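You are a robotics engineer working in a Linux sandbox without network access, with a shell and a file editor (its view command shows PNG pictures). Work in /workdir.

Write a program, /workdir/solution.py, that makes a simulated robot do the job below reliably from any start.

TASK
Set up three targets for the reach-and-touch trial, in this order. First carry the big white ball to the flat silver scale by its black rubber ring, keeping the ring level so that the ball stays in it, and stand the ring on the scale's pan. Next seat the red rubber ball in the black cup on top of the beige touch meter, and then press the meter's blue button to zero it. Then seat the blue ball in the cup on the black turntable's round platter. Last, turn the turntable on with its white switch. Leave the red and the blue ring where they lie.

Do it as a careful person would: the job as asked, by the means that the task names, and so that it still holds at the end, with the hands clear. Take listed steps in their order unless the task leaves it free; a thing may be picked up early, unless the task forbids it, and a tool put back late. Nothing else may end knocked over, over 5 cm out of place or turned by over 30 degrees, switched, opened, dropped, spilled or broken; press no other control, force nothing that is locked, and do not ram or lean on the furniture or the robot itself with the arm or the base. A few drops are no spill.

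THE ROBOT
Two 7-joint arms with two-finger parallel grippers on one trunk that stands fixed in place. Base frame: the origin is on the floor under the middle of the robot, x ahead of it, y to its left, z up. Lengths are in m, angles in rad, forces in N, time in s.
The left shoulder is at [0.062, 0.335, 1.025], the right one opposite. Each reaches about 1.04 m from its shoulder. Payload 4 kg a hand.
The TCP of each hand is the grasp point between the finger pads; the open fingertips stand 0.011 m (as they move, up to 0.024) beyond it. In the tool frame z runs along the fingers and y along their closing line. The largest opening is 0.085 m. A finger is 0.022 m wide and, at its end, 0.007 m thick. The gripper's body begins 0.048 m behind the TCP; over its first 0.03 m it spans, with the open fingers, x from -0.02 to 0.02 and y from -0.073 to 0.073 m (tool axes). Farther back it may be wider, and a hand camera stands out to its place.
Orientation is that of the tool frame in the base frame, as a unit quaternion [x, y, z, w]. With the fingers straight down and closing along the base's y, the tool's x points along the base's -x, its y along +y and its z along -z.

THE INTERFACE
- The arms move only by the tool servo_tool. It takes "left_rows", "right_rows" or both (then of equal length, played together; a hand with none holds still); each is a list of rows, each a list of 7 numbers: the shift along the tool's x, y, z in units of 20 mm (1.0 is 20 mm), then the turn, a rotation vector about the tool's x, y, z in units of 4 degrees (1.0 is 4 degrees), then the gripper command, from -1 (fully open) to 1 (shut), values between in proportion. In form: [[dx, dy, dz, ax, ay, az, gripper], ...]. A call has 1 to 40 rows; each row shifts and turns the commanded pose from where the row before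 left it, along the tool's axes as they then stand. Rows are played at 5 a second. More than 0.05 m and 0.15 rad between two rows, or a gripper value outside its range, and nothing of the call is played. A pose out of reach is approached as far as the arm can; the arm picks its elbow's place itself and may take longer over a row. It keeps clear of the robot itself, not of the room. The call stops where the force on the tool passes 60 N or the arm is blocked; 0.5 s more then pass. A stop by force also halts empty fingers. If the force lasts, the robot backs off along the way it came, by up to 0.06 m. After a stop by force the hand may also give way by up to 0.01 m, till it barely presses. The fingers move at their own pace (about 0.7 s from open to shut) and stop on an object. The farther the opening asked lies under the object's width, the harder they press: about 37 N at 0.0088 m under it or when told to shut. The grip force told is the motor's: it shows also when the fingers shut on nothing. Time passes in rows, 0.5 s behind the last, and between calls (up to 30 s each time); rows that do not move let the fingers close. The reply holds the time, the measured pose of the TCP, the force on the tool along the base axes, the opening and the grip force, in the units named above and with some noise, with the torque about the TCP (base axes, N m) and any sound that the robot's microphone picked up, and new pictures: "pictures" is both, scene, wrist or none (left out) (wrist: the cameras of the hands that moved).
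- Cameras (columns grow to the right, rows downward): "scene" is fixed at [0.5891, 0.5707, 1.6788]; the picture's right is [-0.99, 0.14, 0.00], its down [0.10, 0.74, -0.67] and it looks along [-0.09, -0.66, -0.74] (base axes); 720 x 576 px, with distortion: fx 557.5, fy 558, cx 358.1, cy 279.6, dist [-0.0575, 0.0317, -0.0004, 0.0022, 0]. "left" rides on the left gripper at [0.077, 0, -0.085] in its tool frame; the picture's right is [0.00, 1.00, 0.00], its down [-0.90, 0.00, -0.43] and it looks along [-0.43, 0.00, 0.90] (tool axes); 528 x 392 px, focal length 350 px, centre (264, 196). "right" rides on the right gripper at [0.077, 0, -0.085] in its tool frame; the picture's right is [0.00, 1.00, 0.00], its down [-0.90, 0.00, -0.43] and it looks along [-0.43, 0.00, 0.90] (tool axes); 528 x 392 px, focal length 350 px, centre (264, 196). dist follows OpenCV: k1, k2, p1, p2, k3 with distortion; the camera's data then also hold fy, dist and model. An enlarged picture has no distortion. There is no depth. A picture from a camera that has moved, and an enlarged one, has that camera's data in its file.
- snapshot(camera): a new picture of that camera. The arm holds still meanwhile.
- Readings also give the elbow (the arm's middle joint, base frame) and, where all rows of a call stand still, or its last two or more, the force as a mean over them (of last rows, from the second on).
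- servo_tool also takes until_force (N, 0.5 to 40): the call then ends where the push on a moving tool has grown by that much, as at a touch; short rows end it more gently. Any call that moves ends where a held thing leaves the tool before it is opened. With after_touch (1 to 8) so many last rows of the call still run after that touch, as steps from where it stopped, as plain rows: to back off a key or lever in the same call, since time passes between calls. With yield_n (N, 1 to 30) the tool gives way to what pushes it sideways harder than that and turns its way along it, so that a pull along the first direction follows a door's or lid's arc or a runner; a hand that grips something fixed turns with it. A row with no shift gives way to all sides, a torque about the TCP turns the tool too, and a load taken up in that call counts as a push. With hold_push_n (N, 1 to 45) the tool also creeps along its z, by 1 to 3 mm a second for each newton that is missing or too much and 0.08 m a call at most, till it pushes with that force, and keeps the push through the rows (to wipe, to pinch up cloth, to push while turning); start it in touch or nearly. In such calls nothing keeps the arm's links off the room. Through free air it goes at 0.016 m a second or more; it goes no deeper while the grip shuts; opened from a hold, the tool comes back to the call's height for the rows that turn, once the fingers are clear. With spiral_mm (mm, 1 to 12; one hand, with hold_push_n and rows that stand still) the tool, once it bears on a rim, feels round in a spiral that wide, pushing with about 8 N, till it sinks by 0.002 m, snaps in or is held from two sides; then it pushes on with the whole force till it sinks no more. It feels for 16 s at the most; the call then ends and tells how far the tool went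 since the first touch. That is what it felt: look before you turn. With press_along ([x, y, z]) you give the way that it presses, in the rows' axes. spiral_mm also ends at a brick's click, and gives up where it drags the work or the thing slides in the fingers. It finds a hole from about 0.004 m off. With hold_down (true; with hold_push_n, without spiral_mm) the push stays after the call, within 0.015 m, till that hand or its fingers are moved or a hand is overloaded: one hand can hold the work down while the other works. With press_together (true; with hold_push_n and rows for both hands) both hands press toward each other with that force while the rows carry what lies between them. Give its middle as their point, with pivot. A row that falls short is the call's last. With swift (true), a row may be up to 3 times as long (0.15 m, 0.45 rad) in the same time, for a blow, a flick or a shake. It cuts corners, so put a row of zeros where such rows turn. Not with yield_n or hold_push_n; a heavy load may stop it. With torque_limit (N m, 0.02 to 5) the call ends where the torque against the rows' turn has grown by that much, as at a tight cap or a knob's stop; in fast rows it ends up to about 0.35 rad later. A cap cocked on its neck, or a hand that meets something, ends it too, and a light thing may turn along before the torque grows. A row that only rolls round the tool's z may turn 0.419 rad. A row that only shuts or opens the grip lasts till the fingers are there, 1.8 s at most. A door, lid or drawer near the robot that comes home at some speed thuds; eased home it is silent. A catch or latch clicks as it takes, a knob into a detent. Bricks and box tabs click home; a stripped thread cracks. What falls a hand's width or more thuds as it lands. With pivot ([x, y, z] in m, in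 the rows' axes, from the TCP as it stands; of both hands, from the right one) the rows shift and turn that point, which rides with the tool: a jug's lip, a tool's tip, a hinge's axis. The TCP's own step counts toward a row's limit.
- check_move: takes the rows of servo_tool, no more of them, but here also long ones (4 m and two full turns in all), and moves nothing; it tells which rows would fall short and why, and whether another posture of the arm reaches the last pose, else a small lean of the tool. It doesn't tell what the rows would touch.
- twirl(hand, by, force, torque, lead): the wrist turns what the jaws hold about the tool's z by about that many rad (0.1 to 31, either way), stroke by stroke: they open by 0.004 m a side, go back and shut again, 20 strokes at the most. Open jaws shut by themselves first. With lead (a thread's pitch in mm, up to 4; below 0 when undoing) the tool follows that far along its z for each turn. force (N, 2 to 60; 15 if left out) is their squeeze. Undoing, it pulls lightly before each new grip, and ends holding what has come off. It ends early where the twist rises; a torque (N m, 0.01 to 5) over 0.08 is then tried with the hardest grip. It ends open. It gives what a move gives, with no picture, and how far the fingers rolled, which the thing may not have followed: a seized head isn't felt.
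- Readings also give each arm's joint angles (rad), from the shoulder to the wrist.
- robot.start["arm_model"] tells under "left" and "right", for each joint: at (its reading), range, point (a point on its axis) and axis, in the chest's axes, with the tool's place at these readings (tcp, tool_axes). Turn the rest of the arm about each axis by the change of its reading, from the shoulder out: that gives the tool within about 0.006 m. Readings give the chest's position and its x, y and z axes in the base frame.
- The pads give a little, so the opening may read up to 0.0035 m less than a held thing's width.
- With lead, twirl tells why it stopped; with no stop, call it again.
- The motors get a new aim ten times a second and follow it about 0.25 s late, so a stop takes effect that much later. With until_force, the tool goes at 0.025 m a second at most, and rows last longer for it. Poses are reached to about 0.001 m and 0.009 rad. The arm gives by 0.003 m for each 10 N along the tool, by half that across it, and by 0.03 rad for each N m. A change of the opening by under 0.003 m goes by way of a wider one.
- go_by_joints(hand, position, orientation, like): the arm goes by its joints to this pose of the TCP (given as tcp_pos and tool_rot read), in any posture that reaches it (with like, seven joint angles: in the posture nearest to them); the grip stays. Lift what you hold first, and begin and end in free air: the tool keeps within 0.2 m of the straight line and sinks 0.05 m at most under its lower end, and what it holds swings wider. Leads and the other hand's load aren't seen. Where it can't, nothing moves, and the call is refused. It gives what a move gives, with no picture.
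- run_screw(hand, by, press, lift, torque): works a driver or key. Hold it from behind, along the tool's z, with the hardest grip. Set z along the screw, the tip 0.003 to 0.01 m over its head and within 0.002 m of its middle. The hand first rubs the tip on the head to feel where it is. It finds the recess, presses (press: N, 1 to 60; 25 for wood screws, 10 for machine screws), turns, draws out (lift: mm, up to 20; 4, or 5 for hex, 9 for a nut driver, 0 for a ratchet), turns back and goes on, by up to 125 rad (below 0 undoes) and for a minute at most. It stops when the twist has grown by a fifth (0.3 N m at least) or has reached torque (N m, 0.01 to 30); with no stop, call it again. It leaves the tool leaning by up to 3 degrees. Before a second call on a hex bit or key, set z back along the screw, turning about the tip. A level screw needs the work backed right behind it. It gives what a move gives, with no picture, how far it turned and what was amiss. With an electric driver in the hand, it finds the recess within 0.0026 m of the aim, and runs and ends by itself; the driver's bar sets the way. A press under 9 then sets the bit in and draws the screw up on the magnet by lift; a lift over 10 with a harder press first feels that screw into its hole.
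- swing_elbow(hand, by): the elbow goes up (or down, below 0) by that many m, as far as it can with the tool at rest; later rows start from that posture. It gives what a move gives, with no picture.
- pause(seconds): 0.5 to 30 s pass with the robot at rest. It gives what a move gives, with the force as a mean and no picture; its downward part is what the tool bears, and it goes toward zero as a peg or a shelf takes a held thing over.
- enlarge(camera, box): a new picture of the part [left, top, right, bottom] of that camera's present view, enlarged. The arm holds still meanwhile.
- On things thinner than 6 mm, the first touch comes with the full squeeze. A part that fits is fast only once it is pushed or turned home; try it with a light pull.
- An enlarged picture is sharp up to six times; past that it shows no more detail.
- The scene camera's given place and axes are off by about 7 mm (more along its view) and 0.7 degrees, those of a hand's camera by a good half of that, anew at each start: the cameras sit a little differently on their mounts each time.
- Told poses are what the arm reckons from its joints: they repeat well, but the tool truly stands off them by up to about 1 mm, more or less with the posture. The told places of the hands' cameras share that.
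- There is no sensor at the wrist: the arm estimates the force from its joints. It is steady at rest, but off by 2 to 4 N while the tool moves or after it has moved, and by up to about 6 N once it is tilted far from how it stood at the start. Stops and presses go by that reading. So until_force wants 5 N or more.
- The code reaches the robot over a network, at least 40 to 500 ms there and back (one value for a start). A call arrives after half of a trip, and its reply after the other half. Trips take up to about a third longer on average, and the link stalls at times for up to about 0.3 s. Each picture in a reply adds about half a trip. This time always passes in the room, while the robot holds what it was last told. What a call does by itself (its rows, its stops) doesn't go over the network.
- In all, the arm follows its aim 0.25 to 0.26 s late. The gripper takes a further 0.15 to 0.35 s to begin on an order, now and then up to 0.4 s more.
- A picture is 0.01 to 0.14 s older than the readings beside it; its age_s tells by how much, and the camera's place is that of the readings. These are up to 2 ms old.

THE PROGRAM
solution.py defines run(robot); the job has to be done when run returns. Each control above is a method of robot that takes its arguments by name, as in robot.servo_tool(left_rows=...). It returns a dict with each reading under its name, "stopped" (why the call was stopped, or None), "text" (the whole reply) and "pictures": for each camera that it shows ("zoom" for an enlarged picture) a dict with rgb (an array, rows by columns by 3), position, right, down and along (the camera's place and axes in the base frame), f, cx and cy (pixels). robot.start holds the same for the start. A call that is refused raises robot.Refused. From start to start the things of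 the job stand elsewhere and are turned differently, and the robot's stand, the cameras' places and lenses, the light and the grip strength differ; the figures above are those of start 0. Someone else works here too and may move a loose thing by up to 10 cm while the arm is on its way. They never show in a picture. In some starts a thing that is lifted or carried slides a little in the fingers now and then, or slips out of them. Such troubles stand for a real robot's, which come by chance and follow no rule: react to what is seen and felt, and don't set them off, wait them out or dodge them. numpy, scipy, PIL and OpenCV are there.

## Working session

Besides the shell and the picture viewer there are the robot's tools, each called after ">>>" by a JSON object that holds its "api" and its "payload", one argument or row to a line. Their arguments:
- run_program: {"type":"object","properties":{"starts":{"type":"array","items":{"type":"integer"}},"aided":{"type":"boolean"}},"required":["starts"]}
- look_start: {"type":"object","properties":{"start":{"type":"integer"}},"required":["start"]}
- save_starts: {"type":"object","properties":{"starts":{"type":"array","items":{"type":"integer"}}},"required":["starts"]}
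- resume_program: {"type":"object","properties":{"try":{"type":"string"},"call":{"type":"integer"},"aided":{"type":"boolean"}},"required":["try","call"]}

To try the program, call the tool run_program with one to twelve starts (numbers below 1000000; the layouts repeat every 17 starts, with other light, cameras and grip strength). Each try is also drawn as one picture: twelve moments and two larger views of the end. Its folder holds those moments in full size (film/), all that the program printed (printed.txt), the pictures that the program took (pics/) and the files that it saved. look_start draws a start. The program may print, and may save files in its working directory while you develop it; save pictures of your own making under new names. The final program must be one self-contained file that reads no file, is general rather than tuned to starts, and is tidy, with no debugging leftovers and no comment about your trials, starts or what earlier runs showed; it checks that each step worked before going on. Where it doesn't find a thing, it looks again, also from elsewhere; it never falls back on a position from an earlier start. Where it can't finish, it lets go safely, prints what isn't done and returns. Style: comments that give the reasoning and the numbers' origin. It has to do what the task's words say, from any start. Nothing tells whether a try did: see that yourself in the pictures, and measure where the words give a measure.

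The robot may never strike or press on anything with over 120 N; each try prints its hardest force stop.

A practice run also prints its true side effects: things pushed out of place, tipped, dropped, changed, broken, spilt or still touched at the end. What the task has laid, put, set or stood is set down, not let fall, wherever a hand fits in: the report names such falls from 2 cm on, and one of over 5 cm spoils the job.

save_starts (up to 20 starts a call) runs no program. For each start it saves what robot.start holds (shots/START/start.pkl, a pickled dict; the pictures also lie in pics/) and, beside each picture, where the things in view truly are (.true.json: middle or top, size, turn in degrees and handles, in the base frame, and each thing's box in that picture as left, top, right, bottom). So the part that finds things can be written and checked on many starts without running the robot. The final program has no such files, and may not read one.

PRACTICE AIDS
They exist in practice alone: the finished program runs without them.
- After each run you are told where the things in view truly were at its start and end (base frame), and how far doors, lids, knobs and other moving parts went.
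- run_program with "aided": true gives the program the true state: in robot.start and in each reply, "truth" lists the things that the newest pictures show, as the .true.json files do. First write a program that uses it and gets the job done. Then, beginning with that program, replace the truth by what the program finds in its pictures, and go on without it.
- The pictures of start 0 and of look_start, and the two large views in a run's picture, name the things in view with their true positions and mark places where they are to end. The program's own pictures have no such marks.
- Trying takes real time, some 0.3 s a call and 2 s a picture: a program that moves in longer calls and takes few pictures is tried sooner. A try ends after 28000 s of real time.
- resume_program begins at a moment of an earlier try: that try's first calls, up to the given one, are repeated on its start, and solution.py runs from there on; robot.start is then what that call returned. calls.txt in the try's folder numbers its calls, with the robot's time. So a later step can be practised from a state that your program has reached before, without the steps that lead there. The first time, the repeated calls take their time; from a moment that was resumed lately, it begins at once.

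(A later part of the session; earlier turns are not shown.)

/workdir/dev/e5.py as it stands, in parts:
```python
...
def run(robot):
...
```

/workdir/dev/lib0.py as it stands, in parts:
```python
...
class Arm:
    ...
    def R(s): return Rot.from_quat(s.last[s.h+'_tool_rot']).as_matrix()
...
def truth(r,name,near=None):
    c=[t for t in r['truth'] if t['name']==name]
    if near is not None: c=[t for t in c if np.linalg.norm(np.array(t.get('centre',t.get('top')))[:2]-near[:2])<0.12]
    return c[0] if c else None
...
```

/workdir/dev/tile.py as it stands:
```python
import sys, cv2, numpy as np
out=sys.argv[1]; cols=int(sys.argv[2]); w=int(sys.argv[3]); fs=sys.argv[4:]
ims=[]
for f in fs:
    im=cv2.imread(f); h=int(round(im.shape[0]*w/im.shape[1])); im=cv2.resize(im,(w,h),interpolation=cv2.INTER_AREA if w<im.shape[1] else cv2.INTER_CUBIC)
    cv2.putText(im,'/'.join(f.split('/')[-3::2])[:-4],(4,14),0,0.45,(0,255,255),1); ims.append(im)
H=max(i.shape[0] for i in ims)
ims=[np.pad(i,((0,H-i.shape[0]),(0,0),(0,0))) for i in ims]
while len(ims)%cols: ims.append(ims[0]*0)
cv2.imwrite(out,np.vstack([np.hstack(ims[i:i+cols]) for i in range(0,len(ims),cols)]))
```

```bash
cd /workdir; sed -n 1,62p runs/007_start4/log.txt | cut -c1-210; echo ------; sed -n 12,75p runs/007_start13/log.txt | cut -c1-170 | grep -v '^right go'
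```

```text
left go [0.4169 0.22   1.2202] err mm [ 0.2 -1.5  0.4] rot [-0.04  0.22 -0.36] F [-0.1, 2.1, -1.2] w 0.0851 t 5.1
     q [1.18, -0.188, 0.555, 1.534, 0.351, 1.403, -0.606] elbow [0.037, 0.4019, 1.4391] gf 0.0
left go [0.6669 0.22   1.2202] err mm [ 1.3 -2.2  1.1] rot [ 0.19  0.11 -0.31] F [-0.1, 1.1, 0.7] w 0.0851 t 7.1
     q [0.576, 0.52, 0.815, 0.791, -0.405, 1.506, 0.017] elbow [0.2429, 0.2199, 1.388] gf 0.0
left go [0.4669 0.4    1.1902] err mm [ 0.6 -1.   0.6] rot [ 0.08 -0.37 -0.34] F [-0.6, 1.6, -0.8] w 0.0851 t 9.2
     q [0.771, -0.159, 0.857, 1.585, 0.075, 1.213, 0.103] elbow [0.0211, 0.3781, 1.4412] gf 0.1
right go [ 0.4169 -0.08    1.2202] err mm [0.4 0.  0.1] rot [-0.15  0.11 -0.39] F [-0.8, -1.7, -0.7] w 0.0851 t 12.4
     q [-1.271, -0.426, -1.401, 1.3, -0.326, 1.461, -0.255] elbow [-0.0029, -0.1609, 1.4052] gf 0.0
right go [ 0.6469 -0.2     1.2202] err mm [ 1.  -0.7  0.4] rot [ 0.05  0.22 -0.22] F [-0.9, -1.3, 0.6] w 0.0851 t 14.4
     q [-2.423, -0.6, -1.892, 0.824, -0.703, 1.581, 0.141] elbow [0.233, -0.1601, 1.369] gf 0.0
right go [ 0.6811 -0.3065  1.0325] err mm [ 0.2  0.  -0.1] rot [ 0.27 -0.03 -0.25] F [-0.8, -0.6, 0.7] w 0.0851 t 16.3
     q [-2.414, -0.799, -1.834, 1.292, -0.778, 1.15, 0.023] elbow [0.2799, -0.1161, 1.314] gf 0.1
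right go [ 0.694  -0.3476  1.0325] err mm [-0.2  0.2 -0.6] rot [ 0.25 -0.07  0.13] F [-0.8, 0.4, 0.3] w 0.0851 t 19.5
     q [-3.06, -0.808, -2.269, 0.967, -1.026, 1.613, 1.637] elbow [0.365, -0.2888, 1.3119] gf 0.0
right go [ 0.6625 -0.3766  0.9359] err mm [2.5 2.7 5.4] rot [-1.84  1.21  0.65] F [2.4, -0.5, -0.2] w 0.0851 t 21.4
   > right hand out of reach, approached as far as the arm can: row 6 (row 6: joint 1, 6 at its end (1 is at the shoulder); short by 0.006 m and 0.035 rad)
     q [-3.061, -1.19, -1.833, 1.627, -2.0, 2.047, 2.232] elbow [0.4509, -0.2849, 1.1751] gf 0.1
right go [ 0.6754 -0.3613  0.8699] err mm [0.3 1.1 4.8] rot [-1.58  1.29  0.37] F [1.1, -0.6, 0.1] w 0.0851 t 22.9
     q [-3.056, -1.286, -1.93, 1.635, -2.068, 1.979, 2.304] elbow [0.463, -0.281, 1.1369] gf 0.0
touch [ 0.0003  0.0009 -0.001 ]
right go [ 0.6754 -0.3613  0.8667] err mm [0.1 0.9 4.7] rot [-1.66  1.25  0.32] F [0.8, -1.3, -1.5] w 0.0851 t 27.2
     q [-3.056, -1.292, -1.932, 1.635, -2.072, 1.977, 2.307] elbow [0.463, -0.2811, 1.1352] gf 0.0
right go [ 0.6972 -0.3352  0.8667] err mm [0.3 1.  3.3] rot [-1.62  1.38  0.4 ] F [-0.7, -1.3, 0.2] w 0.0851 t 28.9
     q [-3.023, -1.253, -2.007, 1.606, -2.059, 1.868, 2.281] elbow [0.4572, -0.2682, 1.151] gf 0.4
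right grip -0.65 w 0.0715 gf 3.3 F [-0.2, -1.4, 0.5]
MOVED white ball [ 0.71  -0.32   0.903] [ 0.715 -0.313  0.907] 30.1
right grip -1 w 0.0851 gf 0.1 F [-0.4, -1.3, -0.7]
right go [ 0.6992 -0.3329  0.8667] err mm [-0.1  1.4  2.8] rot [-1.67  1.35  0.48] F [-0.7, -2.1, -1.2] w 0.0851 t 32.3
MOVED white ball [ 0.715 -0.313  0.907] [ 0.71  -0.318  0.903] 32.3
     q [-3.018, -1.253, -2.009, 1.606, -2.065, 1.862, 2.279] elbow [0.457, -0.2661, 1.151] gf 0.0
right grip -0.65 w 0.0715 gf 2.9 F [0.6, -2.1, 0.1]
MOVED white ball [ 0.71  -0.318  0.903] [ 0.716 -0.311  0.907] 33.7
right grip -1 w 0.0851 gf 0.1 F [1.1, -1.8, -1.2]
right go [ 0.7011 -0.3306  0.8667] err mm [0.  0.8 3.1] rot [-1.75  1.21  0.26] F [0.2, -2.1, -1.0] w 0.0851 t 35.7
MOVED white ball [ 0.716 -0.311  0.907] [ 0.712 -0.317  0.903] 35.7
     q [-3.014, -1.253, -2.011, 1.602, -2.068, 1.857, 2.274] elbow [0.4561, -0.2651, 1.1509] gf 0.1
right grip -0.65 w 0.072 gf 3.0 F [-0.2, -1.8, 1.4]
MOVED white ball [ 0.712 -0.317  0.903] [ 0.718 -0.309  0.908] 37.1
right grip -1 w 0.0848 gf 0.1 F [1.8, -1.8, -1.2]
right go [ 0.703  -0.3283  0.8667] err mm [-0.1  1.   2.9] rot [-1.57  1.19  0.2 ] F [0.8, -2.1, -1.3] w 0.0851 t 39.1
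MOVED white ball [ 0.718 -0.309  0.908] [ 0.713 -0.315  0.903] 39.1
     q [-3.011, -1.253, -2.012, 1.6, -2.073, 1.852, 2.272] elbow [0.456, -0.2629, 1.1499] gf 0.4
right grip -0.65 w 0.0715 gf 3.4 F [0.4, -2.0, -0.4]
MOVED white ball [ 0.713 -0.315  0.903] [ 0.72  -0.307  0.908] 40.3
right grip -1 w 0.0851 gf 0.1 F [0.4, -1.3, -1.2]
right go [ 0.7049 -0.326   0.8859] err mm [0.4 1.8 2.6] rot [-1.6   1.11  0.33] F [0.8, -1.4, -1.3] w 0.0851 t 43.0
MOVED white ball [ 0.72  -0.307  0.908] [ 0.725 -0.3    0.912] 43.0
     q [-2.998, -1.222, -1.995, 1.597, -2.058, 1.852, 2.241] elbow [0.4509, -0.2591, 1.1632] gf 0.3
right go [ 0.7049 -0.326   0.9459] err mm [1.3 4.1 2.9] rot [-1.66  1.25  0.32] F [0.7, -0.5, -3.1] w 0.0851 t 44.4
MOVED white ball [ 0.725 -0.3    0.912] [ 0.715 -0.313  0.902] 44.4
     q [-2.976, -1.124, -1.936, 1.576, -2.0, 1.862, 2.147] elbow [0.434, -0.253, 1.2008] gf 0.1
left go [0.3839 0.0087 1.1576] err mm [-0.2 -0.3 -0.4] rot [ 0.43 -0.26 -0.13] F [-1.1, 0.5, -0.9] w 0.0851 t 47.2
     q [1.346, -0.262, 0.572, 2.068, -0.099, 0.408, 0.316] elbow [0.0431, 0.4351, 1.432] gf 0.1
right go [ 0.4841 -0.1468  0.9459] err mm [-2.5  2.   4.1] rot [-1.69  1.14 -0.32] F [-5.7, -5.0, 3.3] w 0.0845 t 50.8
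MOVED white ball [ 0.715 -0.313  0.902] [ 0.56  -0.169  0.918] 50.8
     q [-2.557, -0.843, -1.902, 2.335, -1.719, 1.826, 2.651] elbow [0.3178, -0.1432, 1.3001] gf 0.1
gf 0.1 [{'name': 'rubber ball ring', 'centre': [0.619, -0.2, 0.857], 'size': [0.079, 0.079, 0.014], 'yaw': -125.0, 'tilt': 0, 'foot_top_z': [0.85, 0.864]}, {'name': 'white ball', 'centre': [0.56, -0.169, 0.918]
right go [ 0.4841 -0.1468  0.9039] err mm [-6.6 -0.2 14.5] rot [-2.24 -1.39 -1.11] F [-21.1, -4.9, 24.7] w 0.0832 t 52.4
     q [-2.616, -0.939, -1.979, 2.396, -1.794, 1.876, 2.81] elbow [0.35, -0.1459, 1.2689] gf 0.1
right go [ 0.4841 -0.1468  0.8889] err mm [-3.1 -0.1  3.8] rot [-1.73  0.67 -0.83] F [-4.7, -4.1, 0.1] w 0.0864 t 53.6
MOVED white ball [ 0.562 -0.172  0.917] [ 0.572 -0.18   0.922] 53.6
     q [-2.648, -1.005, -2.03, 2.374, -1.822, 1.892, 2.817] elbow [0.369, -0.147, 1.245] gf 1.3
------
     q [-2.314, -1.03, -1.445, 1.244, -1.119, 1.412, 0.077] elbow [0.2979, -0.0551, 1.2361] gf 0.1
     q [-2.871, -0.888, -1.944, 0.997, -1.246, 1.712, 1.623] elbow [0.374, -0.2281, 1.2861] gf 0.1
     q [-3.06, -1.004, -2.136, 1.74, -1.845, 1.777, 2.363] elbow [0.4149, -0.286, 1.2459] gf 0.0
     q [-3.053, -1.136, -2.197, 1.726, -1.951, 1.752, 2.431] elbow [0.4408, -0.281, 1.1979] gf 0.1
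STOP stopped in row 13 (right hand): the force on the tool changed by as much as was 
touch [ 0.0007 -0.0008 -0.001 ]
     q [-3.053, -1.143, -2.197, 1.73, -1.958, 1.756, 2.438] elbow [0.442, -0.28, 1.1952] gf 0.0
     q [-3.002, -1.148, -2.217, 1.695, -2.007, 1.702, 2.389] elbow [0.4398, -0.261, 1.1931] gf 0.1
right grip -0.65 w 0.0752 gf 15.5 F [1.5, 1.2, 0.2]
MOVED white ball [ 0.71  -0.27   0.902] [ 0.712 -0.267  0.904] 35.7
MOVED white ball [ 0.712 -0.267  0.904] [ 0.712 -0.266  0.923] 37.4
     q [-2.993, -1.114, -2.194, 1.696, -1.988, 1.705, 2.36] elbow [0.4329, -0.258, 1.2059] gf 15.1
MOVED white ball [ 0.712 -0.266  0.923] [ 0.712 -0.267  0.983] 39.0
     q [-2.971, -1.002, -2.143, 1.682, -1.915, 1.696, 2.262] elbow [0.41, -0.2539, 1.2471] gf 15.0
left go [0.3149 0.1287 1.1576] err mm [-0.4 -0.1 -0.2] rot [ 0.16 -0.12 -0.03] F [0.1, 1.7, -0.5] w 0.0853 t 41.5
     q [0.515, -0.518, 0.222, 2.217, -0.607, 0.768, 0.981] elbow [-0.117, 0.4371, 1.3912] gf 0.2
MOVED white ball [ 0.712 -0.267  0.983] [ 0.42  -0.015  0.984] 46.2
     q [-2.44, -0.787, -2.112, 2.288, -1.656, 1.754, 2.754] elbow [0.2809, -0.124, 1.318] gf 15.0
gf 15.0 [{'name': 'rubber ball ring', 'centre': [0.42, -0.018, 0.937], 'size': [0.079, 0.079, 0.014], 'yaw': -60.0, 'tilt': 0, 'foot_top_z': [0.93, 0.944]}, {'name': 'whi
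MOVED white ball [ 0.42  -0.015  0.984] [ 0.421 -0.015  0.942] 48.0
     q [-2.487, -0.92, -2.171, 2.302, -1.719, 1.806, 2.864] elbow [0.3188, -0.1118, 1.276] gf 14.7
MOVED white ball [ 0.421 -0.015  0.942] [ 0.421 -0.015  0.927] 49.4
     q [-2.506, -0.956, -2.206, 2.304, -1.742, 1.81, 2.902] elbow [0.3299, -0.1119, 1.2628] gf 15.1
STOP stopped in row 11 (right hand): the force on the tool changed by as much as was 
touch [0.0005 0.0016 0.001 ]
   > stopped in row 11 (right hand): the force on the tool changed by as much as was asked; the commanded pose now lies on the row's line, as far along as the tool got
right grip -1 w 0.0853 gf 0.2 F [1.6, 1.9, 1.2]
MOVED white ball [ 0.421 -0.015  0.927] [ 0.42  -0.017  0.92 ] 55.9
     q [-2.669, -0.883, -2.183, 2.33, -1.541, 1.815, 2.99] elbow [0.3449, -0.1669, 1.2881] gf 0.0
left go [0.4669 0.4    1.1902] err mm [-0.9 -0.2  1.2] rot [-0.03  0.11  0.11] F [1.4, 2.1, 0.8] w 0.0853 t 59.6
     q [0.002, -0.082, 0.229, 1.566, -0.084, 1.227, 0.239] elbow [0.0269, 0.3362, 1.444] gf 0.1
     q [-2.442, -0.478, -1.96, 2.199, -1.381, 1.712, 2.519] elbow [0.203, -0.1911, 1.3959] gf 0.0
     q [-1.977, -0.738, -1.372, 1.744, -0.963, 1.379, 0.909] elbow [0.164, -0.0611, 1.3319] gf 0.0
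     q [-2.026, -0.831, -1.511, 1.955, -1.133, 1.197, 1.079] elbow [0.188, -0.0419, 1.304] gf 0.0
     q [-2.094, -0.902, -1.627, 1.981, -1.25, 1.133, 1.143] elbow [0.217, -0.0341, 1.28] gf 0.2
right grip -0.17647058823529393 w 0.0596 gf 26.1 F [-1.3, 0.5, 1.4]
MOVED red ball [ 0.52  -0.231  0.88 ] [ 0.52  -0.23   0.905] 72.3
     q [-2.07, -0.867, -1.581, 1.946, -1.187, 1.166, 1.093] elbow [0.2048, -0.039, 1.292] gf 25.9
MOVED red ball [ 0.52  -0.23   0.905] [ 0.52  -0.23   0.981] 74.7
     q [-2.014, -0.787, -1.447, 1.813, -1.038, 1.297, 0.963] elbow [0.1802, -0.0521, 1.317] gf 25.5
MOVED red ball [ 0.52  -0.23   0.981] [ 0.706 -0.045  0.98 ] 77.8
     q [-2.239, -1.016, -1.728, 1.119, -1.257, 1.326, 0.635] elbow [0.274, -0.0391, 1.2409] gf 26.5
MOVED red ball [ 0.706 -0.045  0.98 ] [ 0.762 -0.021  0.98 ] 79.4
     q [-2.396, -1.093, -1.77, 0.787, -1.281, 1.381, 0.456] elbow [0.3282, -0.0649, 1.2131] gf 26.6
```

```bash
cd /workdir; for d in runs/006_start0 runs/007_start{13,27,4,2,5,15,23}; do echo $d $(ls $d/pics/*.png | xargs -n1 basename | sed 's/.png//' | tr '\n' ' ' | cut -c1-330); done; python dev/tile.py dev/v.png 4 400 runs/007_start{13,27,4,2,5,15,23}/pics/00{2,4}_left.png runs/007_start{13,27}/pics/006_right.png
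```

```text
runs/006_start0 000_left 000_right 000_scene 002_left 004_left 006_right 008_right 008_scene 009_right 010_right 012_right 016_right 018_right 019_right 022_right 022_scene 027_right 028_right 028_scene 029_right 030_right 033_right 034_right 036_right 043_right 044_right 047_right 051_right 053_left 055_left 057_left 058_left 061_left 068_left
runs/007_start13 000_left 000_right 000_scene 002_left 004_left 007_right 008_right 008_scene 009_right 010_right 012_right 016_right 018_right 019_right 022_left 023_right 023_scene 025_left 026_right 030_right 031_left 034_right 035_right 037_right 039_right 040_right 043_right 050_right 051_right 054_right 058_right 061_left 062_left 065_left
runs/007_start27 000_left 000_right 000_scene 002_left 004_left 006_right 008_right 008_scene 009_right 010_right 012_right 016_right 018_right 019_right 022_left 023_right 023_scene 025_left 026_right 030_right 031_left 034_right 035_right 036_right 039_right 040_right 043_right 049_right 051_right 053_right 057_right 060_left 061_left 064_left
runs/007_start4 000_left 000_right 000_scene 002_left 004_left 006_right 008_right 008_scene 009_right 010_right 012_right 016_right 018_right 022_right 025_right 029_right 031_right 034_left 035_right 035_scene 037_left 038_right 042_right 043_left 046_right 047_right 048_right 051_right 052_right 055_right 061_right 063_right 065_right 070_ri
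runs/007_start2 000_left 000_right 000_scene 002_left 004_left 007_right 008_right 008_scene 009_right 010_right 011_right 015_right 018_right 021_right 025_right 029_right 031_right 034_left 035_right 035_scene 037_left 038_right 042_right 043_left 046_right 047_right 048_right 051_right 052_right 055_right 062_right 063_right 066_right 070_ri
runs/007_start5 000_left 000_right 000_scene 002_left 004_left 007_right 008_right 008_scene 009_right 010_right 012_right 016_right 018_right 022_right 026_right 030_right 033_right 035_left 037_right 037_scene 039_left 040_right 044_right 045_left 048_right 049_right 050_right 053_right 054_right 057_right 063_right 064_right 067_right 071_ri
runs/007_start15 000_left 000_right 000_scene 002_left 004_left 007_right 008_right 008_scene 009_right 010_right 011_right 015_right 018_right 022_right 024_right 027_left 029_right 029_scene 031_left 032_right 036_right 037_left 040_right 041_right 042_right 045_right 046_right 049_right 055_right 057_right 059_right 063_right 066_left 067_lef
runs/007_start23 000_left 000_right 000_scene 002_left 004_left 006_right 008_right 008_scene 009_right 010_right 011_right 015_right 018_right 023_right 025_right 028_left 029_right 029_scene 031_left 032_right 036_right 037_left 039_right 041_right 042_right 045_right 046_right 048_right 055_right 056_right 059_right 063_right 065_left 067_lef[ WARN:0@0.116] global loadsave.cpp:275 findDecoder imread_('runs/007_start13/pics/006_right.png'): can't open/read file: check file path/integrity
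Traceback (most recent call last):
  File "/workdir/dev/tile.py", line 5, in <module>
    im=cv2.imread(f); h=int(round(im.shape[0]*w/im.shape[1])); im=cv2.resize(im,(w,h),interpolation=cv2.INTER_AREA if w<im.shape[1] else cv2.INTER_CUBIC)
                                  ^^^^^^^^
AttributeError: 'NoneType' object has no attribute 'shape'
```

View /workdir/dev/v.png

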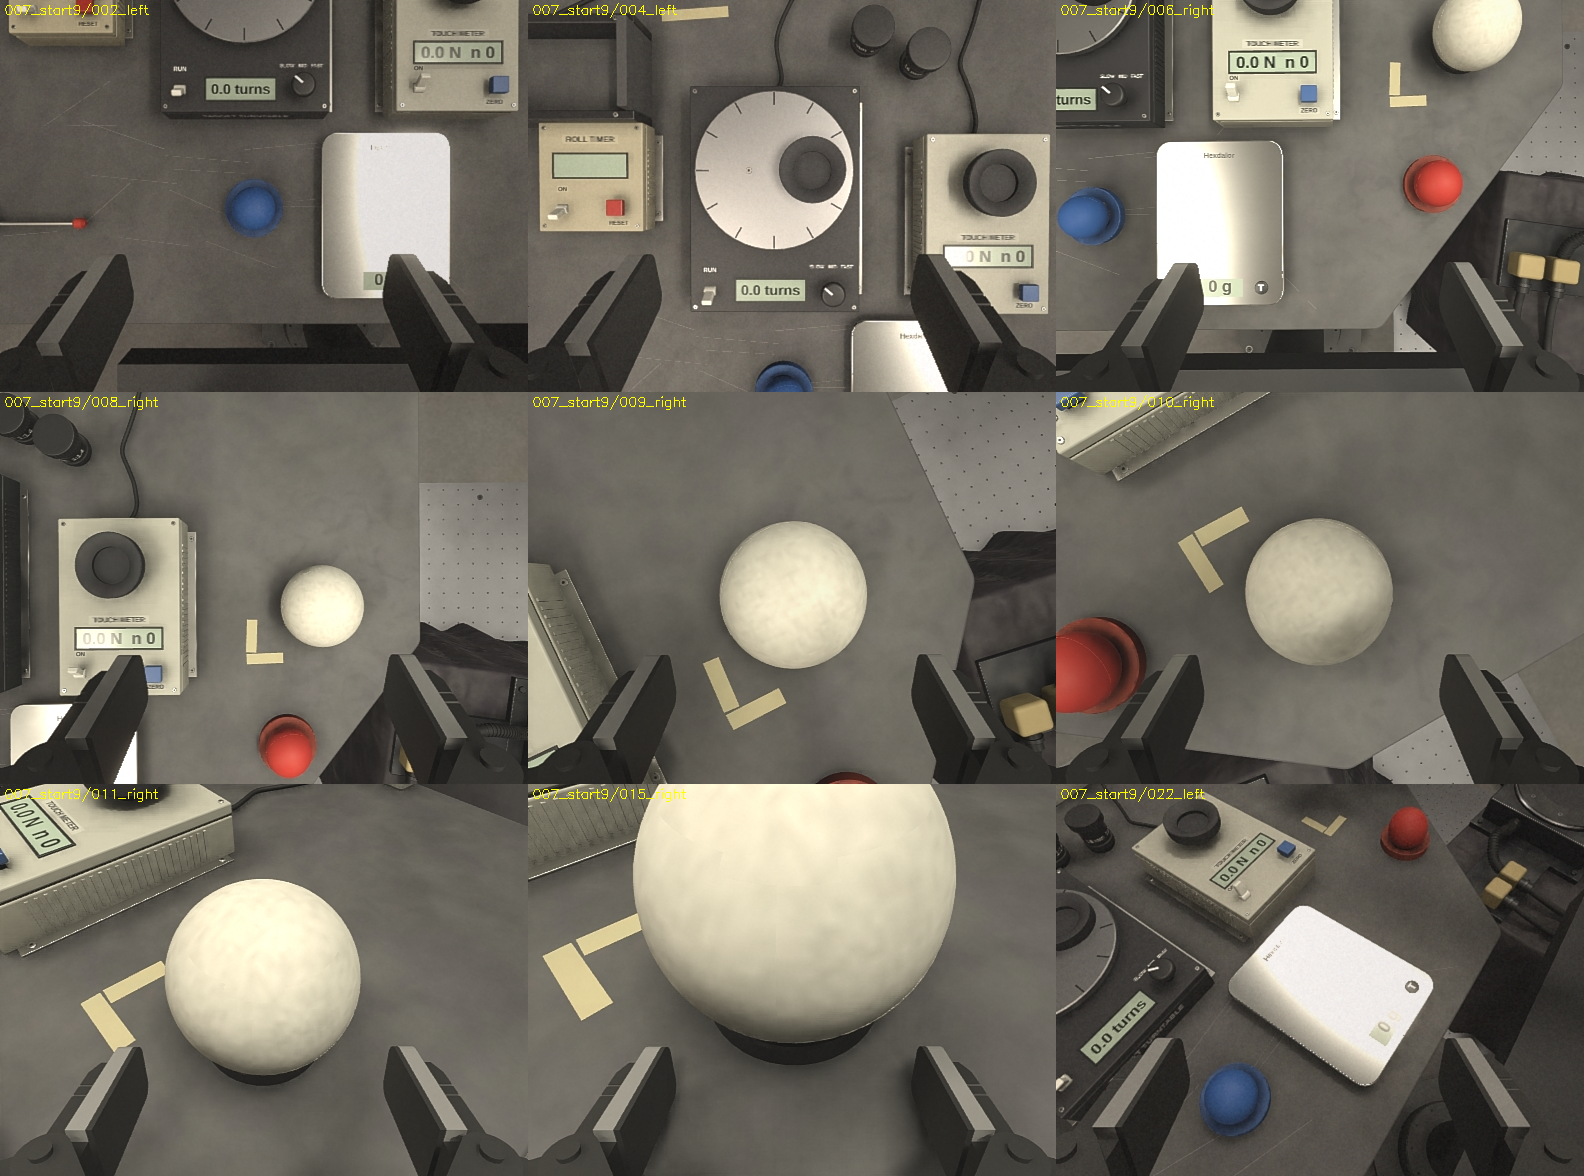

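```bash
cd /workdir; python dev/tile.py dev/v.png 4 400 runs/007_start{13,27,4,2,5,15,23}/pics/00{2,4}_left.png runs/007_start27/pics/006_right.png runs/007_start13/pics/007_right.png
```

```text
(no output)
```

View /workdir/dev/v.png

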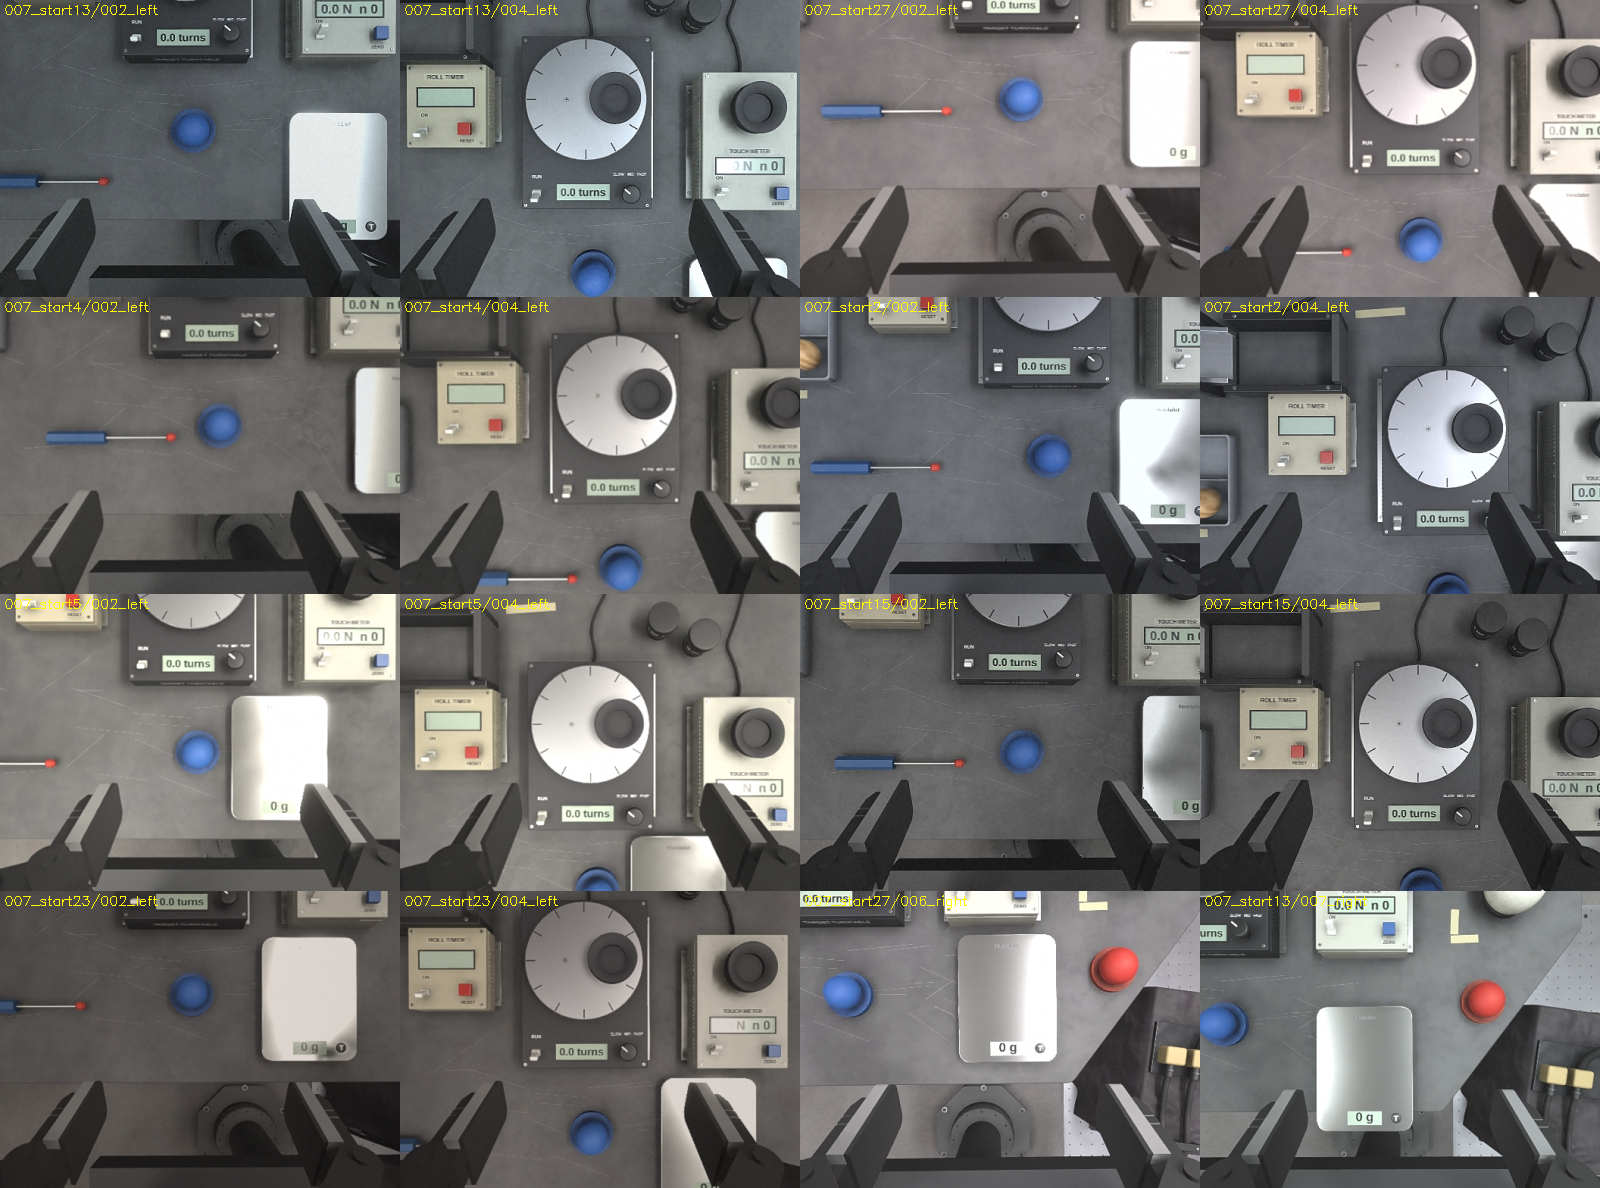

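```bash
cd /workdir; cat > dev/t3.py <<'E'
import pickle,json,numpy as np
from scipy.spatial.transform import Rotation as Rot
np.set_printoptions(precision=4,suppress=True,linewidth=200)
for s in range(17):
    st=pickle.load(open(f'shots/{s}/start.pkl','rb'))
    out=[]
    for h in('left','right'):
        p=st['pictures'][h];R=Rot.from_quat(st[h+'_tool_rot']).as_matrix()
        out.append(f"{R.T@(np.array(p['position'])-st[h+'_tcp_pos'])} {R.T@p['along']} f{p['f']:.0f} {p['cx']:.0f},{p['cy']:.0f} {p.get('dist')} {p['rgb'].shape[:2]}")
    print(s,*out)
print(p.keys(),type(p['position']),p['rgb'].dtype)
E
python dev/t3.py; cat runs/007_start9/pics/009_right.json; python -c "
import json
T=json.load(open('runs/007_start9/truth.json'))
for t in T[:7]: print(t['pics'],t['time'],[x['name'] for x in t['truth']])"
```

```text
0 [ 0.0767  0.0005 -0.0853] [-0.4296 -0.0004  0.903 ] f350 264,196 None (392, 528) [ 0.0771  0.0006 -0.0837] [-0.4291 -0.0014  0.9033] f350 264,196 None (392, 528)
1 [ 0.0765  0.0005 -0.0851] [-0.43    0.0007  0.9028] f350 264,196 None (392, 528) [ 0.0768  0.0005 -0.0835] [-0.4307  0.0011  0.9025] f350 264,196 None (392, 528)
2 [ 0.0774  0.0003 -0.0854] [-0.431  -0.0012  0.9024] f350 264,196 None (392, 528) [ 0.0774  0.     -0.0841] [-0.4307 -0.001   0.9026] f350 264,196 None (392, 528)
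3 [ 0.0771  0.0006 -0.0855] [-0.4305 -0.0015  0.9026] f350 264,196 None (392, 528) [ 0.0777  0.0005 -0.0837] [-0.431  -0.0004  0.9023] f350 264,196 None (392, 528)
4 [ 0.0765  0.0004 -0.085 ] [-0.4306  0.0009  0.9026] f350 264,196 None (392, 528) [ 0.077   0.0005 -0.0837] [-0.4301  0.0019  0.9028] f350 264,196 None (392, 528)
5 [ 0.0766  0.0009 -0.0855] [-0.4307 -0.001   0.9025] f350 264,196 None (392, 528) [ 0.0772  0.0007 -0.0836] [-0.4307 -0.0012  0.9025] f350 264,196 None (392, 528)
6 [ 0.0764 -0.0003 -0.0852] [-0.4293  0.0013  0.9031] f350 264,196 None (392, 528) [ 0.0765 -0.0002 -0.0838] [-0.4288  0.0014  0.9033] f350 264,196 None (392, 528)
7 [ 0.0758  0.0001 -0.0852] [-0.43    0.0012  0.9028] f350 264,196 None (392, 528) [ 0.0759  0.0004 -0.0834] [-0.4306  0.0008  0.9025] f350 264,196 None (392, 528)
8 [ 0.0767  0.0004 -0.0851] [-0.4305 -0.0005  0.9026] f350 264,196 None (392, 528) [ 0.0767  0.0005 -0.0839] [-0.4301  0.0001  0.9028] f350 264,196 None (392, 528)
9 [ 0.0772 -0.0003 -0.0848] [-0.4318 -0.0007  0.902 ] f350 264,196 None (392, 528) [ 0.0771 -0.0006 -0.0839] [-0.4305  0.0007  0.9026] f350 264,196 None (392, 528)
10 [ 0.0774 -0.0001 -0.0853] [-0.4293 -0.0019  0.9032] f350 264,196 None (392, 528) [ 0.0777 -0.     -0.0833] [-0.4299 -0.0031  0.9029] f350 264,196 None (392, 528)
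11 [ 0.0762 -0.0001 -0.0851] [-0.4313  0.0026  0.9022] f350 264,196 None (392, 528) [ 0.0762  0.0005 -0.0836] [-0.4314  0.0004  0.9021] f350 264,196 None (392, 528)
12 [ 0.0763 -0.0007 -0.0853] [-0.4299  0.0008  0.9028] f350 264,196 None (392, 528) [ 0.076  -0.0001 -0.0833] [-0.4292  0.0009  0.9032] f350 264,196 None (392, 528)
13 [ 0.0771  0.0004 -0.0852] [-0.4295  0.0003  0.9031] f350 264,196 None (392, 528) [ 0.0772  0.0007 -0.084 ] [-0.4305 -0.0004  0.9026] f350 264,196 None (392, 528)
14 [ 0.0778  0.0007 -0.0855] [-0.4297  0.0001  0.903 ] f350 264,196 None (392, 528) [ 0.078  -0.0002 -0.0833] [-0.4297  0.0003  0.903 ] f350 264,196 None (392, 528)
15 [ 0.0771  0.0008 -0.0855] [-0.4287  0.0014  0.9035] f350 264,196 None (392, 528) [ 0.0774  0.0006 -0.0838] [-0.4292  0.0014  0.9032] f350 264,196 None (392, 528)
16 [ 0.0762  0.0003 -0.0854] [-0.4306  0.0004  0.9025] f350 264,196 None (392, 528) [ 0.0761  0.0006 -0.0836] [-0.4303 -0.0003  0.9026] f350 264,196 None (392, 528)
dict_keys(['position', 'right', 'down', 'along', 'f', 'cx', 'cy', 'age_s', 'rgb']) <class 'numpy.ndarray'> uint8
{"position": [0.6631, -0.2724, 1.1398], "right": [-0.424, -0.9057, 0.0003], "down": [-0.9056, 0.424, 0.0088], "along": [-0.0081, 0.0035, -1.0], "f": 350.4, "cx": 264.0, "cy": 196.0, "age_s": 0.026}{'scene': [0.7793, 0.5411, 1.6411], 'right': [0.2569, -0.5482, 1.2608], 'left': [0.3299, 0.2136, 1.2276]} 0.0 ['rubber ball ring', 'bench scale pan', 'red ball', 'touch meter seat', 'zero button', 'blue ball', 'turntable cup', 'turntable switch', 'rubber ball ring', 'speed dial', 'bench scale', 'touch meter switch', 'bench scale tare button', 'turntable platter', 'touch meter cup']
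{'left': [0.4494, 0.2186, 1.3309]} 5.2 ['rubber ball ring', 'bench scale pan', 'red ball', 'touch meter seat', 'zero button', 'blue ball', 'turntable cup', 'turntable switch', 'speed dial', 'rubber ball ring', 'bench scale', 'touch meter switch', 'bench scale tare button', 'turntable platter']
{'left': [0.7012, 0.2185, 1.33]} 7.5 ['rubber ball ring', 'bench scale pan', 'red ball', 'touch meter seat', 'zero button', 'blue ball', 'turntable cup', 'turntable switch', 'turntable platter', 'speed dial', 'touch meter switch', 'touch meter cup', 'reset button', 'lens cap', 'lens cap', 'camera lens']
{'right': [0.4518, -0.0794, 1.3284]} 12.9 ['rubber ball ring', 'bench scale pan', 'red ball', 'touch meter seat', 'zero button', 'blue ball', 'turntable cup', 'turntable switch', 'reset button', 'touch meter switch', 'bench scale tare button', 'roll timer switch', 'rubber ball ring', 'speed dial', 'bench scale', 'touch probe']
{'scene': [0.7793, 0.5411, 1.6411], 'right': [0.6818, -0.2013, 1.3273]} 15.0 ['rubber ball ring', 'bench scale pan', 'red ball', 'touch meter seat', 'zero button', 'blue ball', 'turntable cup', 'turntable switch', 'white ball', 'touch meter cup', 'reset button', 'roll timer switch', 'rubber ball ring', 'speed dial', 'touch meter switch', 'touch probe']
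{'right': [0.6631, -0.2724, 1.1398]} 16.7 ['rubber ball ring', 'bench scale pan', 'red ball', 'touch meter seat', 'zero button', 'blue ball', 'turntable cup', 'turntable switch', 'white ball', 'rubber ball ring', 'touch meter cup', 'touch meter switch', 'reset button', 'roll timer switch', 'rubber ball ring', 'speed dial']
{'right': [0.6618, -0.2695, 1.1399]} 19.9 ['rubber ball ring', 'bench scale pan', 'red ball', 'touch meter seat', 'zero button', 'blue ball', 'turntable cup', 'turntable switch', 'white ball', 'rubber ball ring', 'touch meter cup', 'touch meter switch', 'reset button', 'roll timer switch', 'rubber ball ring', 'speed dial']
```

```bash
cd /workdir; python dev/tile.py dev/v.png 4 400 runs/007_start{9,13,27}/pics/0{25_left,30_right,31_left,34_right}.png runs/007_start9/pics/0{36,40,43,54}_right.png
```

```text
(no output)
```

View /workdir/dev/v.png

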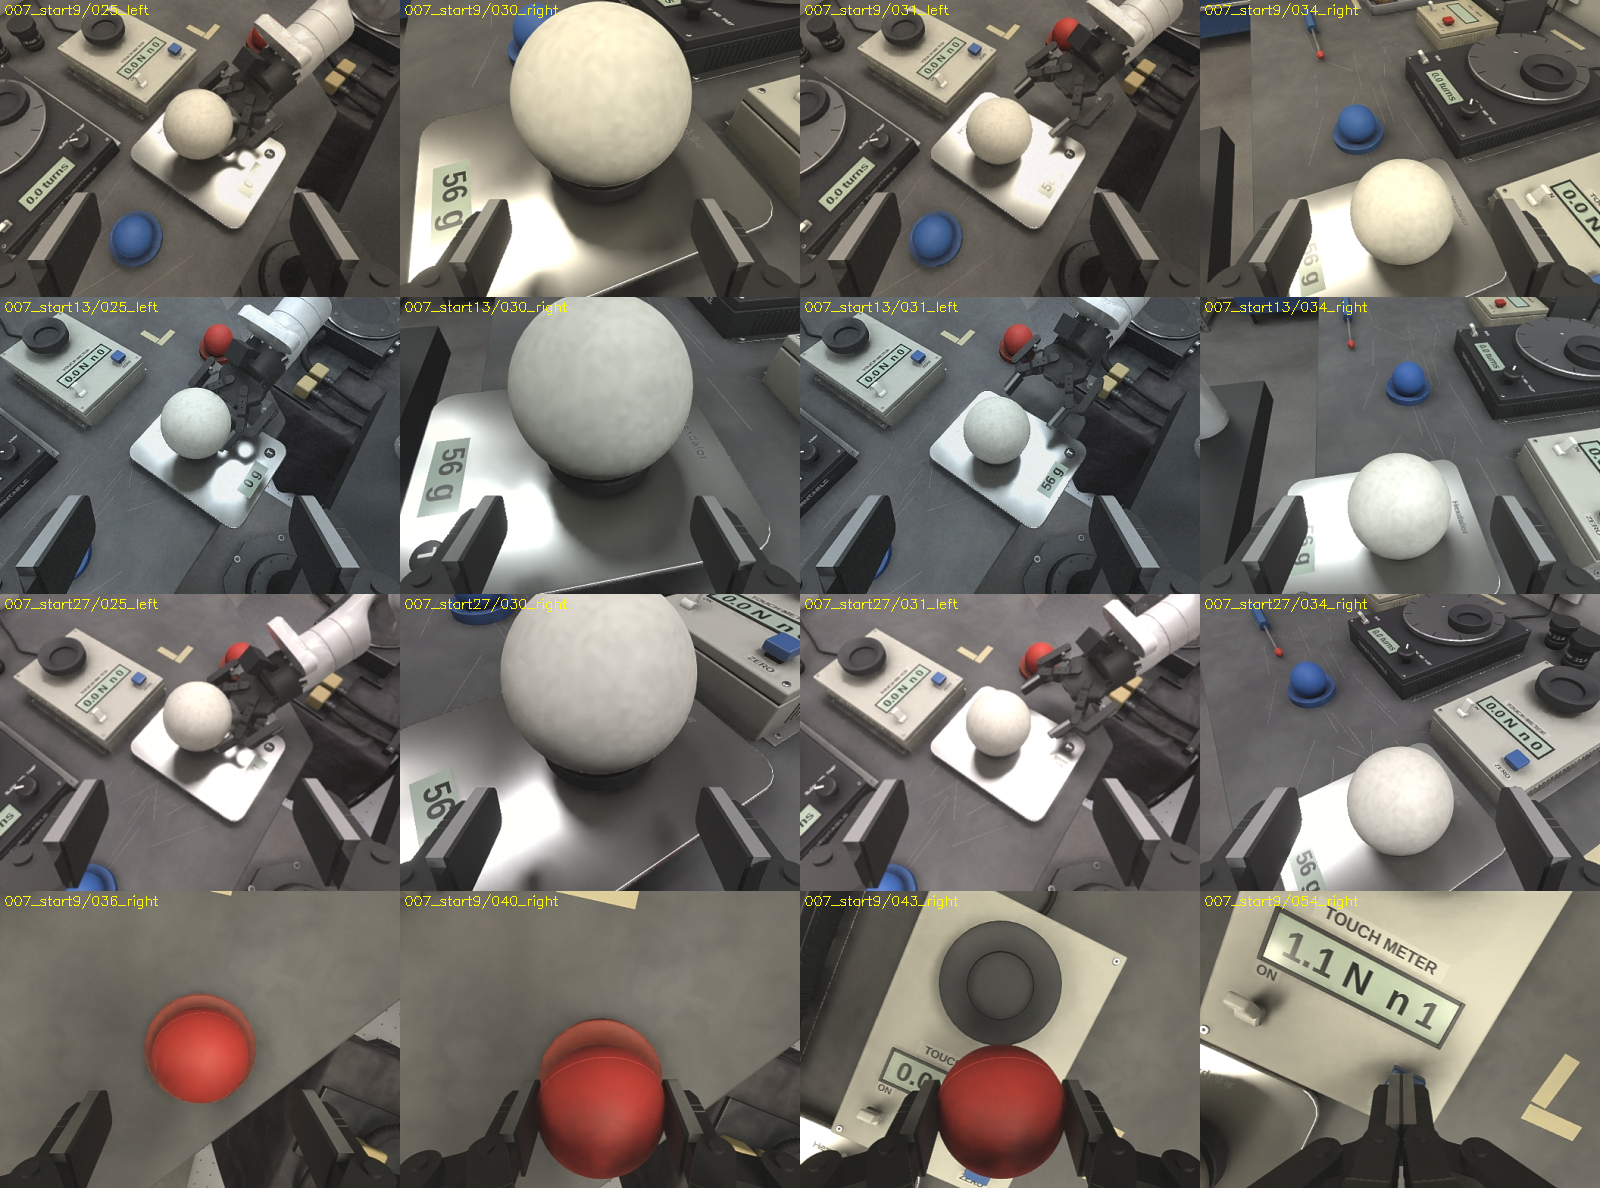

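```bash
cd /workdir; cat > dev/off.py <<'E'
"""offline helpers: load saved pictures and the truth"""
import json,glob,os,cv2,numpy as np
np.set_printoptions(precision=4,suppress=True,linewidth=200)
def load(path):
    d=json.load(open(path[:-4]+'.json'))
    d={k:(np.array(v) if isinstance(v,list) else v) for k,v in d.items()}
    d['rgb']=cv2.imread(path)[:,:,::-1].copy()
    return d
_L={}
def layout(s):
    s%=17
    if s in _L: return _L[s]
    T={}
    for c in('scene','left','right'):
        for t in json.load(open(f'/workdir/shots/{s}/pics/000_{c}.true.json'))['things']:
            T[t['name']]=np.array(t.get('centre',t.get('top')))
    o=T['red ball']-[0.57,-0.28,0.88]
    _L[s]=dict(white=o+[0.76,-0.32,0.902],red=T['red ball'],blue=T['blue ball'],pan=T['bench scale pan'],seat=T['touch meter seat'],cup=T['turntable cup'],
        button=o+[0.679,-0.115,0.913],platter=o+[0.825,0.19,0.906],switch=o+[0.677,0.27,0.895])
    return _L[s]
def start_of(run): return int(run.rstrip('/').split('start')[-1])
def pics(run,hand): return sorted(p for p in glob.glob(f'{run}/pics/*_{hand}.png') if not os.path.basename(p).startswith('000'))
def ortho(pic,z,c,half,cell):
    n=int(2*half/cell);g=(np.arange(n)-n/2+.5)*cell
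    P=np.stack([c[0]-g[:,None]+0*g[None],c[1]-g[None]+0*g[:,None],np.full((n,n),z)],-1)-pic['position']
    d=P@pic['along'];u=pic['cx']+pic['f']*(P@pic['right'])/d-.5;v=pic['cy']+pic['f']*(P@pic['down'])/d-.5
    return cv2.remap(pic['rgb'],u.astype('f'),v.astype('f'),cv2.INTER_CUBIC)
E
cat > dev/t4.py <<'E'
import sys;sys.path.insert(0,'dev')
from off import *
L=layout(9);r='runs/007_start9/pics/'
ims=[ortho(load(r+'004_left.png'),0.896,L['platter']-[0.04,0,0],0.15,0.0005),ortho(load(r+'008_right.png'),0.906,L['seat']-[0.05,0,0],0.15,0.0005),ortho(load('runs/007_start27/pics/006_right.png'),0.868,layout(27)['pan']-[.018,0,0],0.15,0.0005),
ortho(load(r+'080_left.png'),0.896,L['switch'],0.075,0.00025),ortho(load(r+'043_right.png'),0.922,L['seat'],0.075,0.00025),ortho(load(r+'051_right.png'),0.913,L['button'],0.075,0.00025)]
for im in ims:
    for k in range(0,600,20):
        cv2.line(im,(k,297),(k,303),(0,255,0));cv2.line(im,(297,k),(303,k),(0,255,0))
cv2.imwrite('dev/v.png',np.vstack([np.hstack(ims[:3]),np.hstack(ims[3:])])[:,:,::-1])
E
python dev/t4.py
```

```text
(no output)
```

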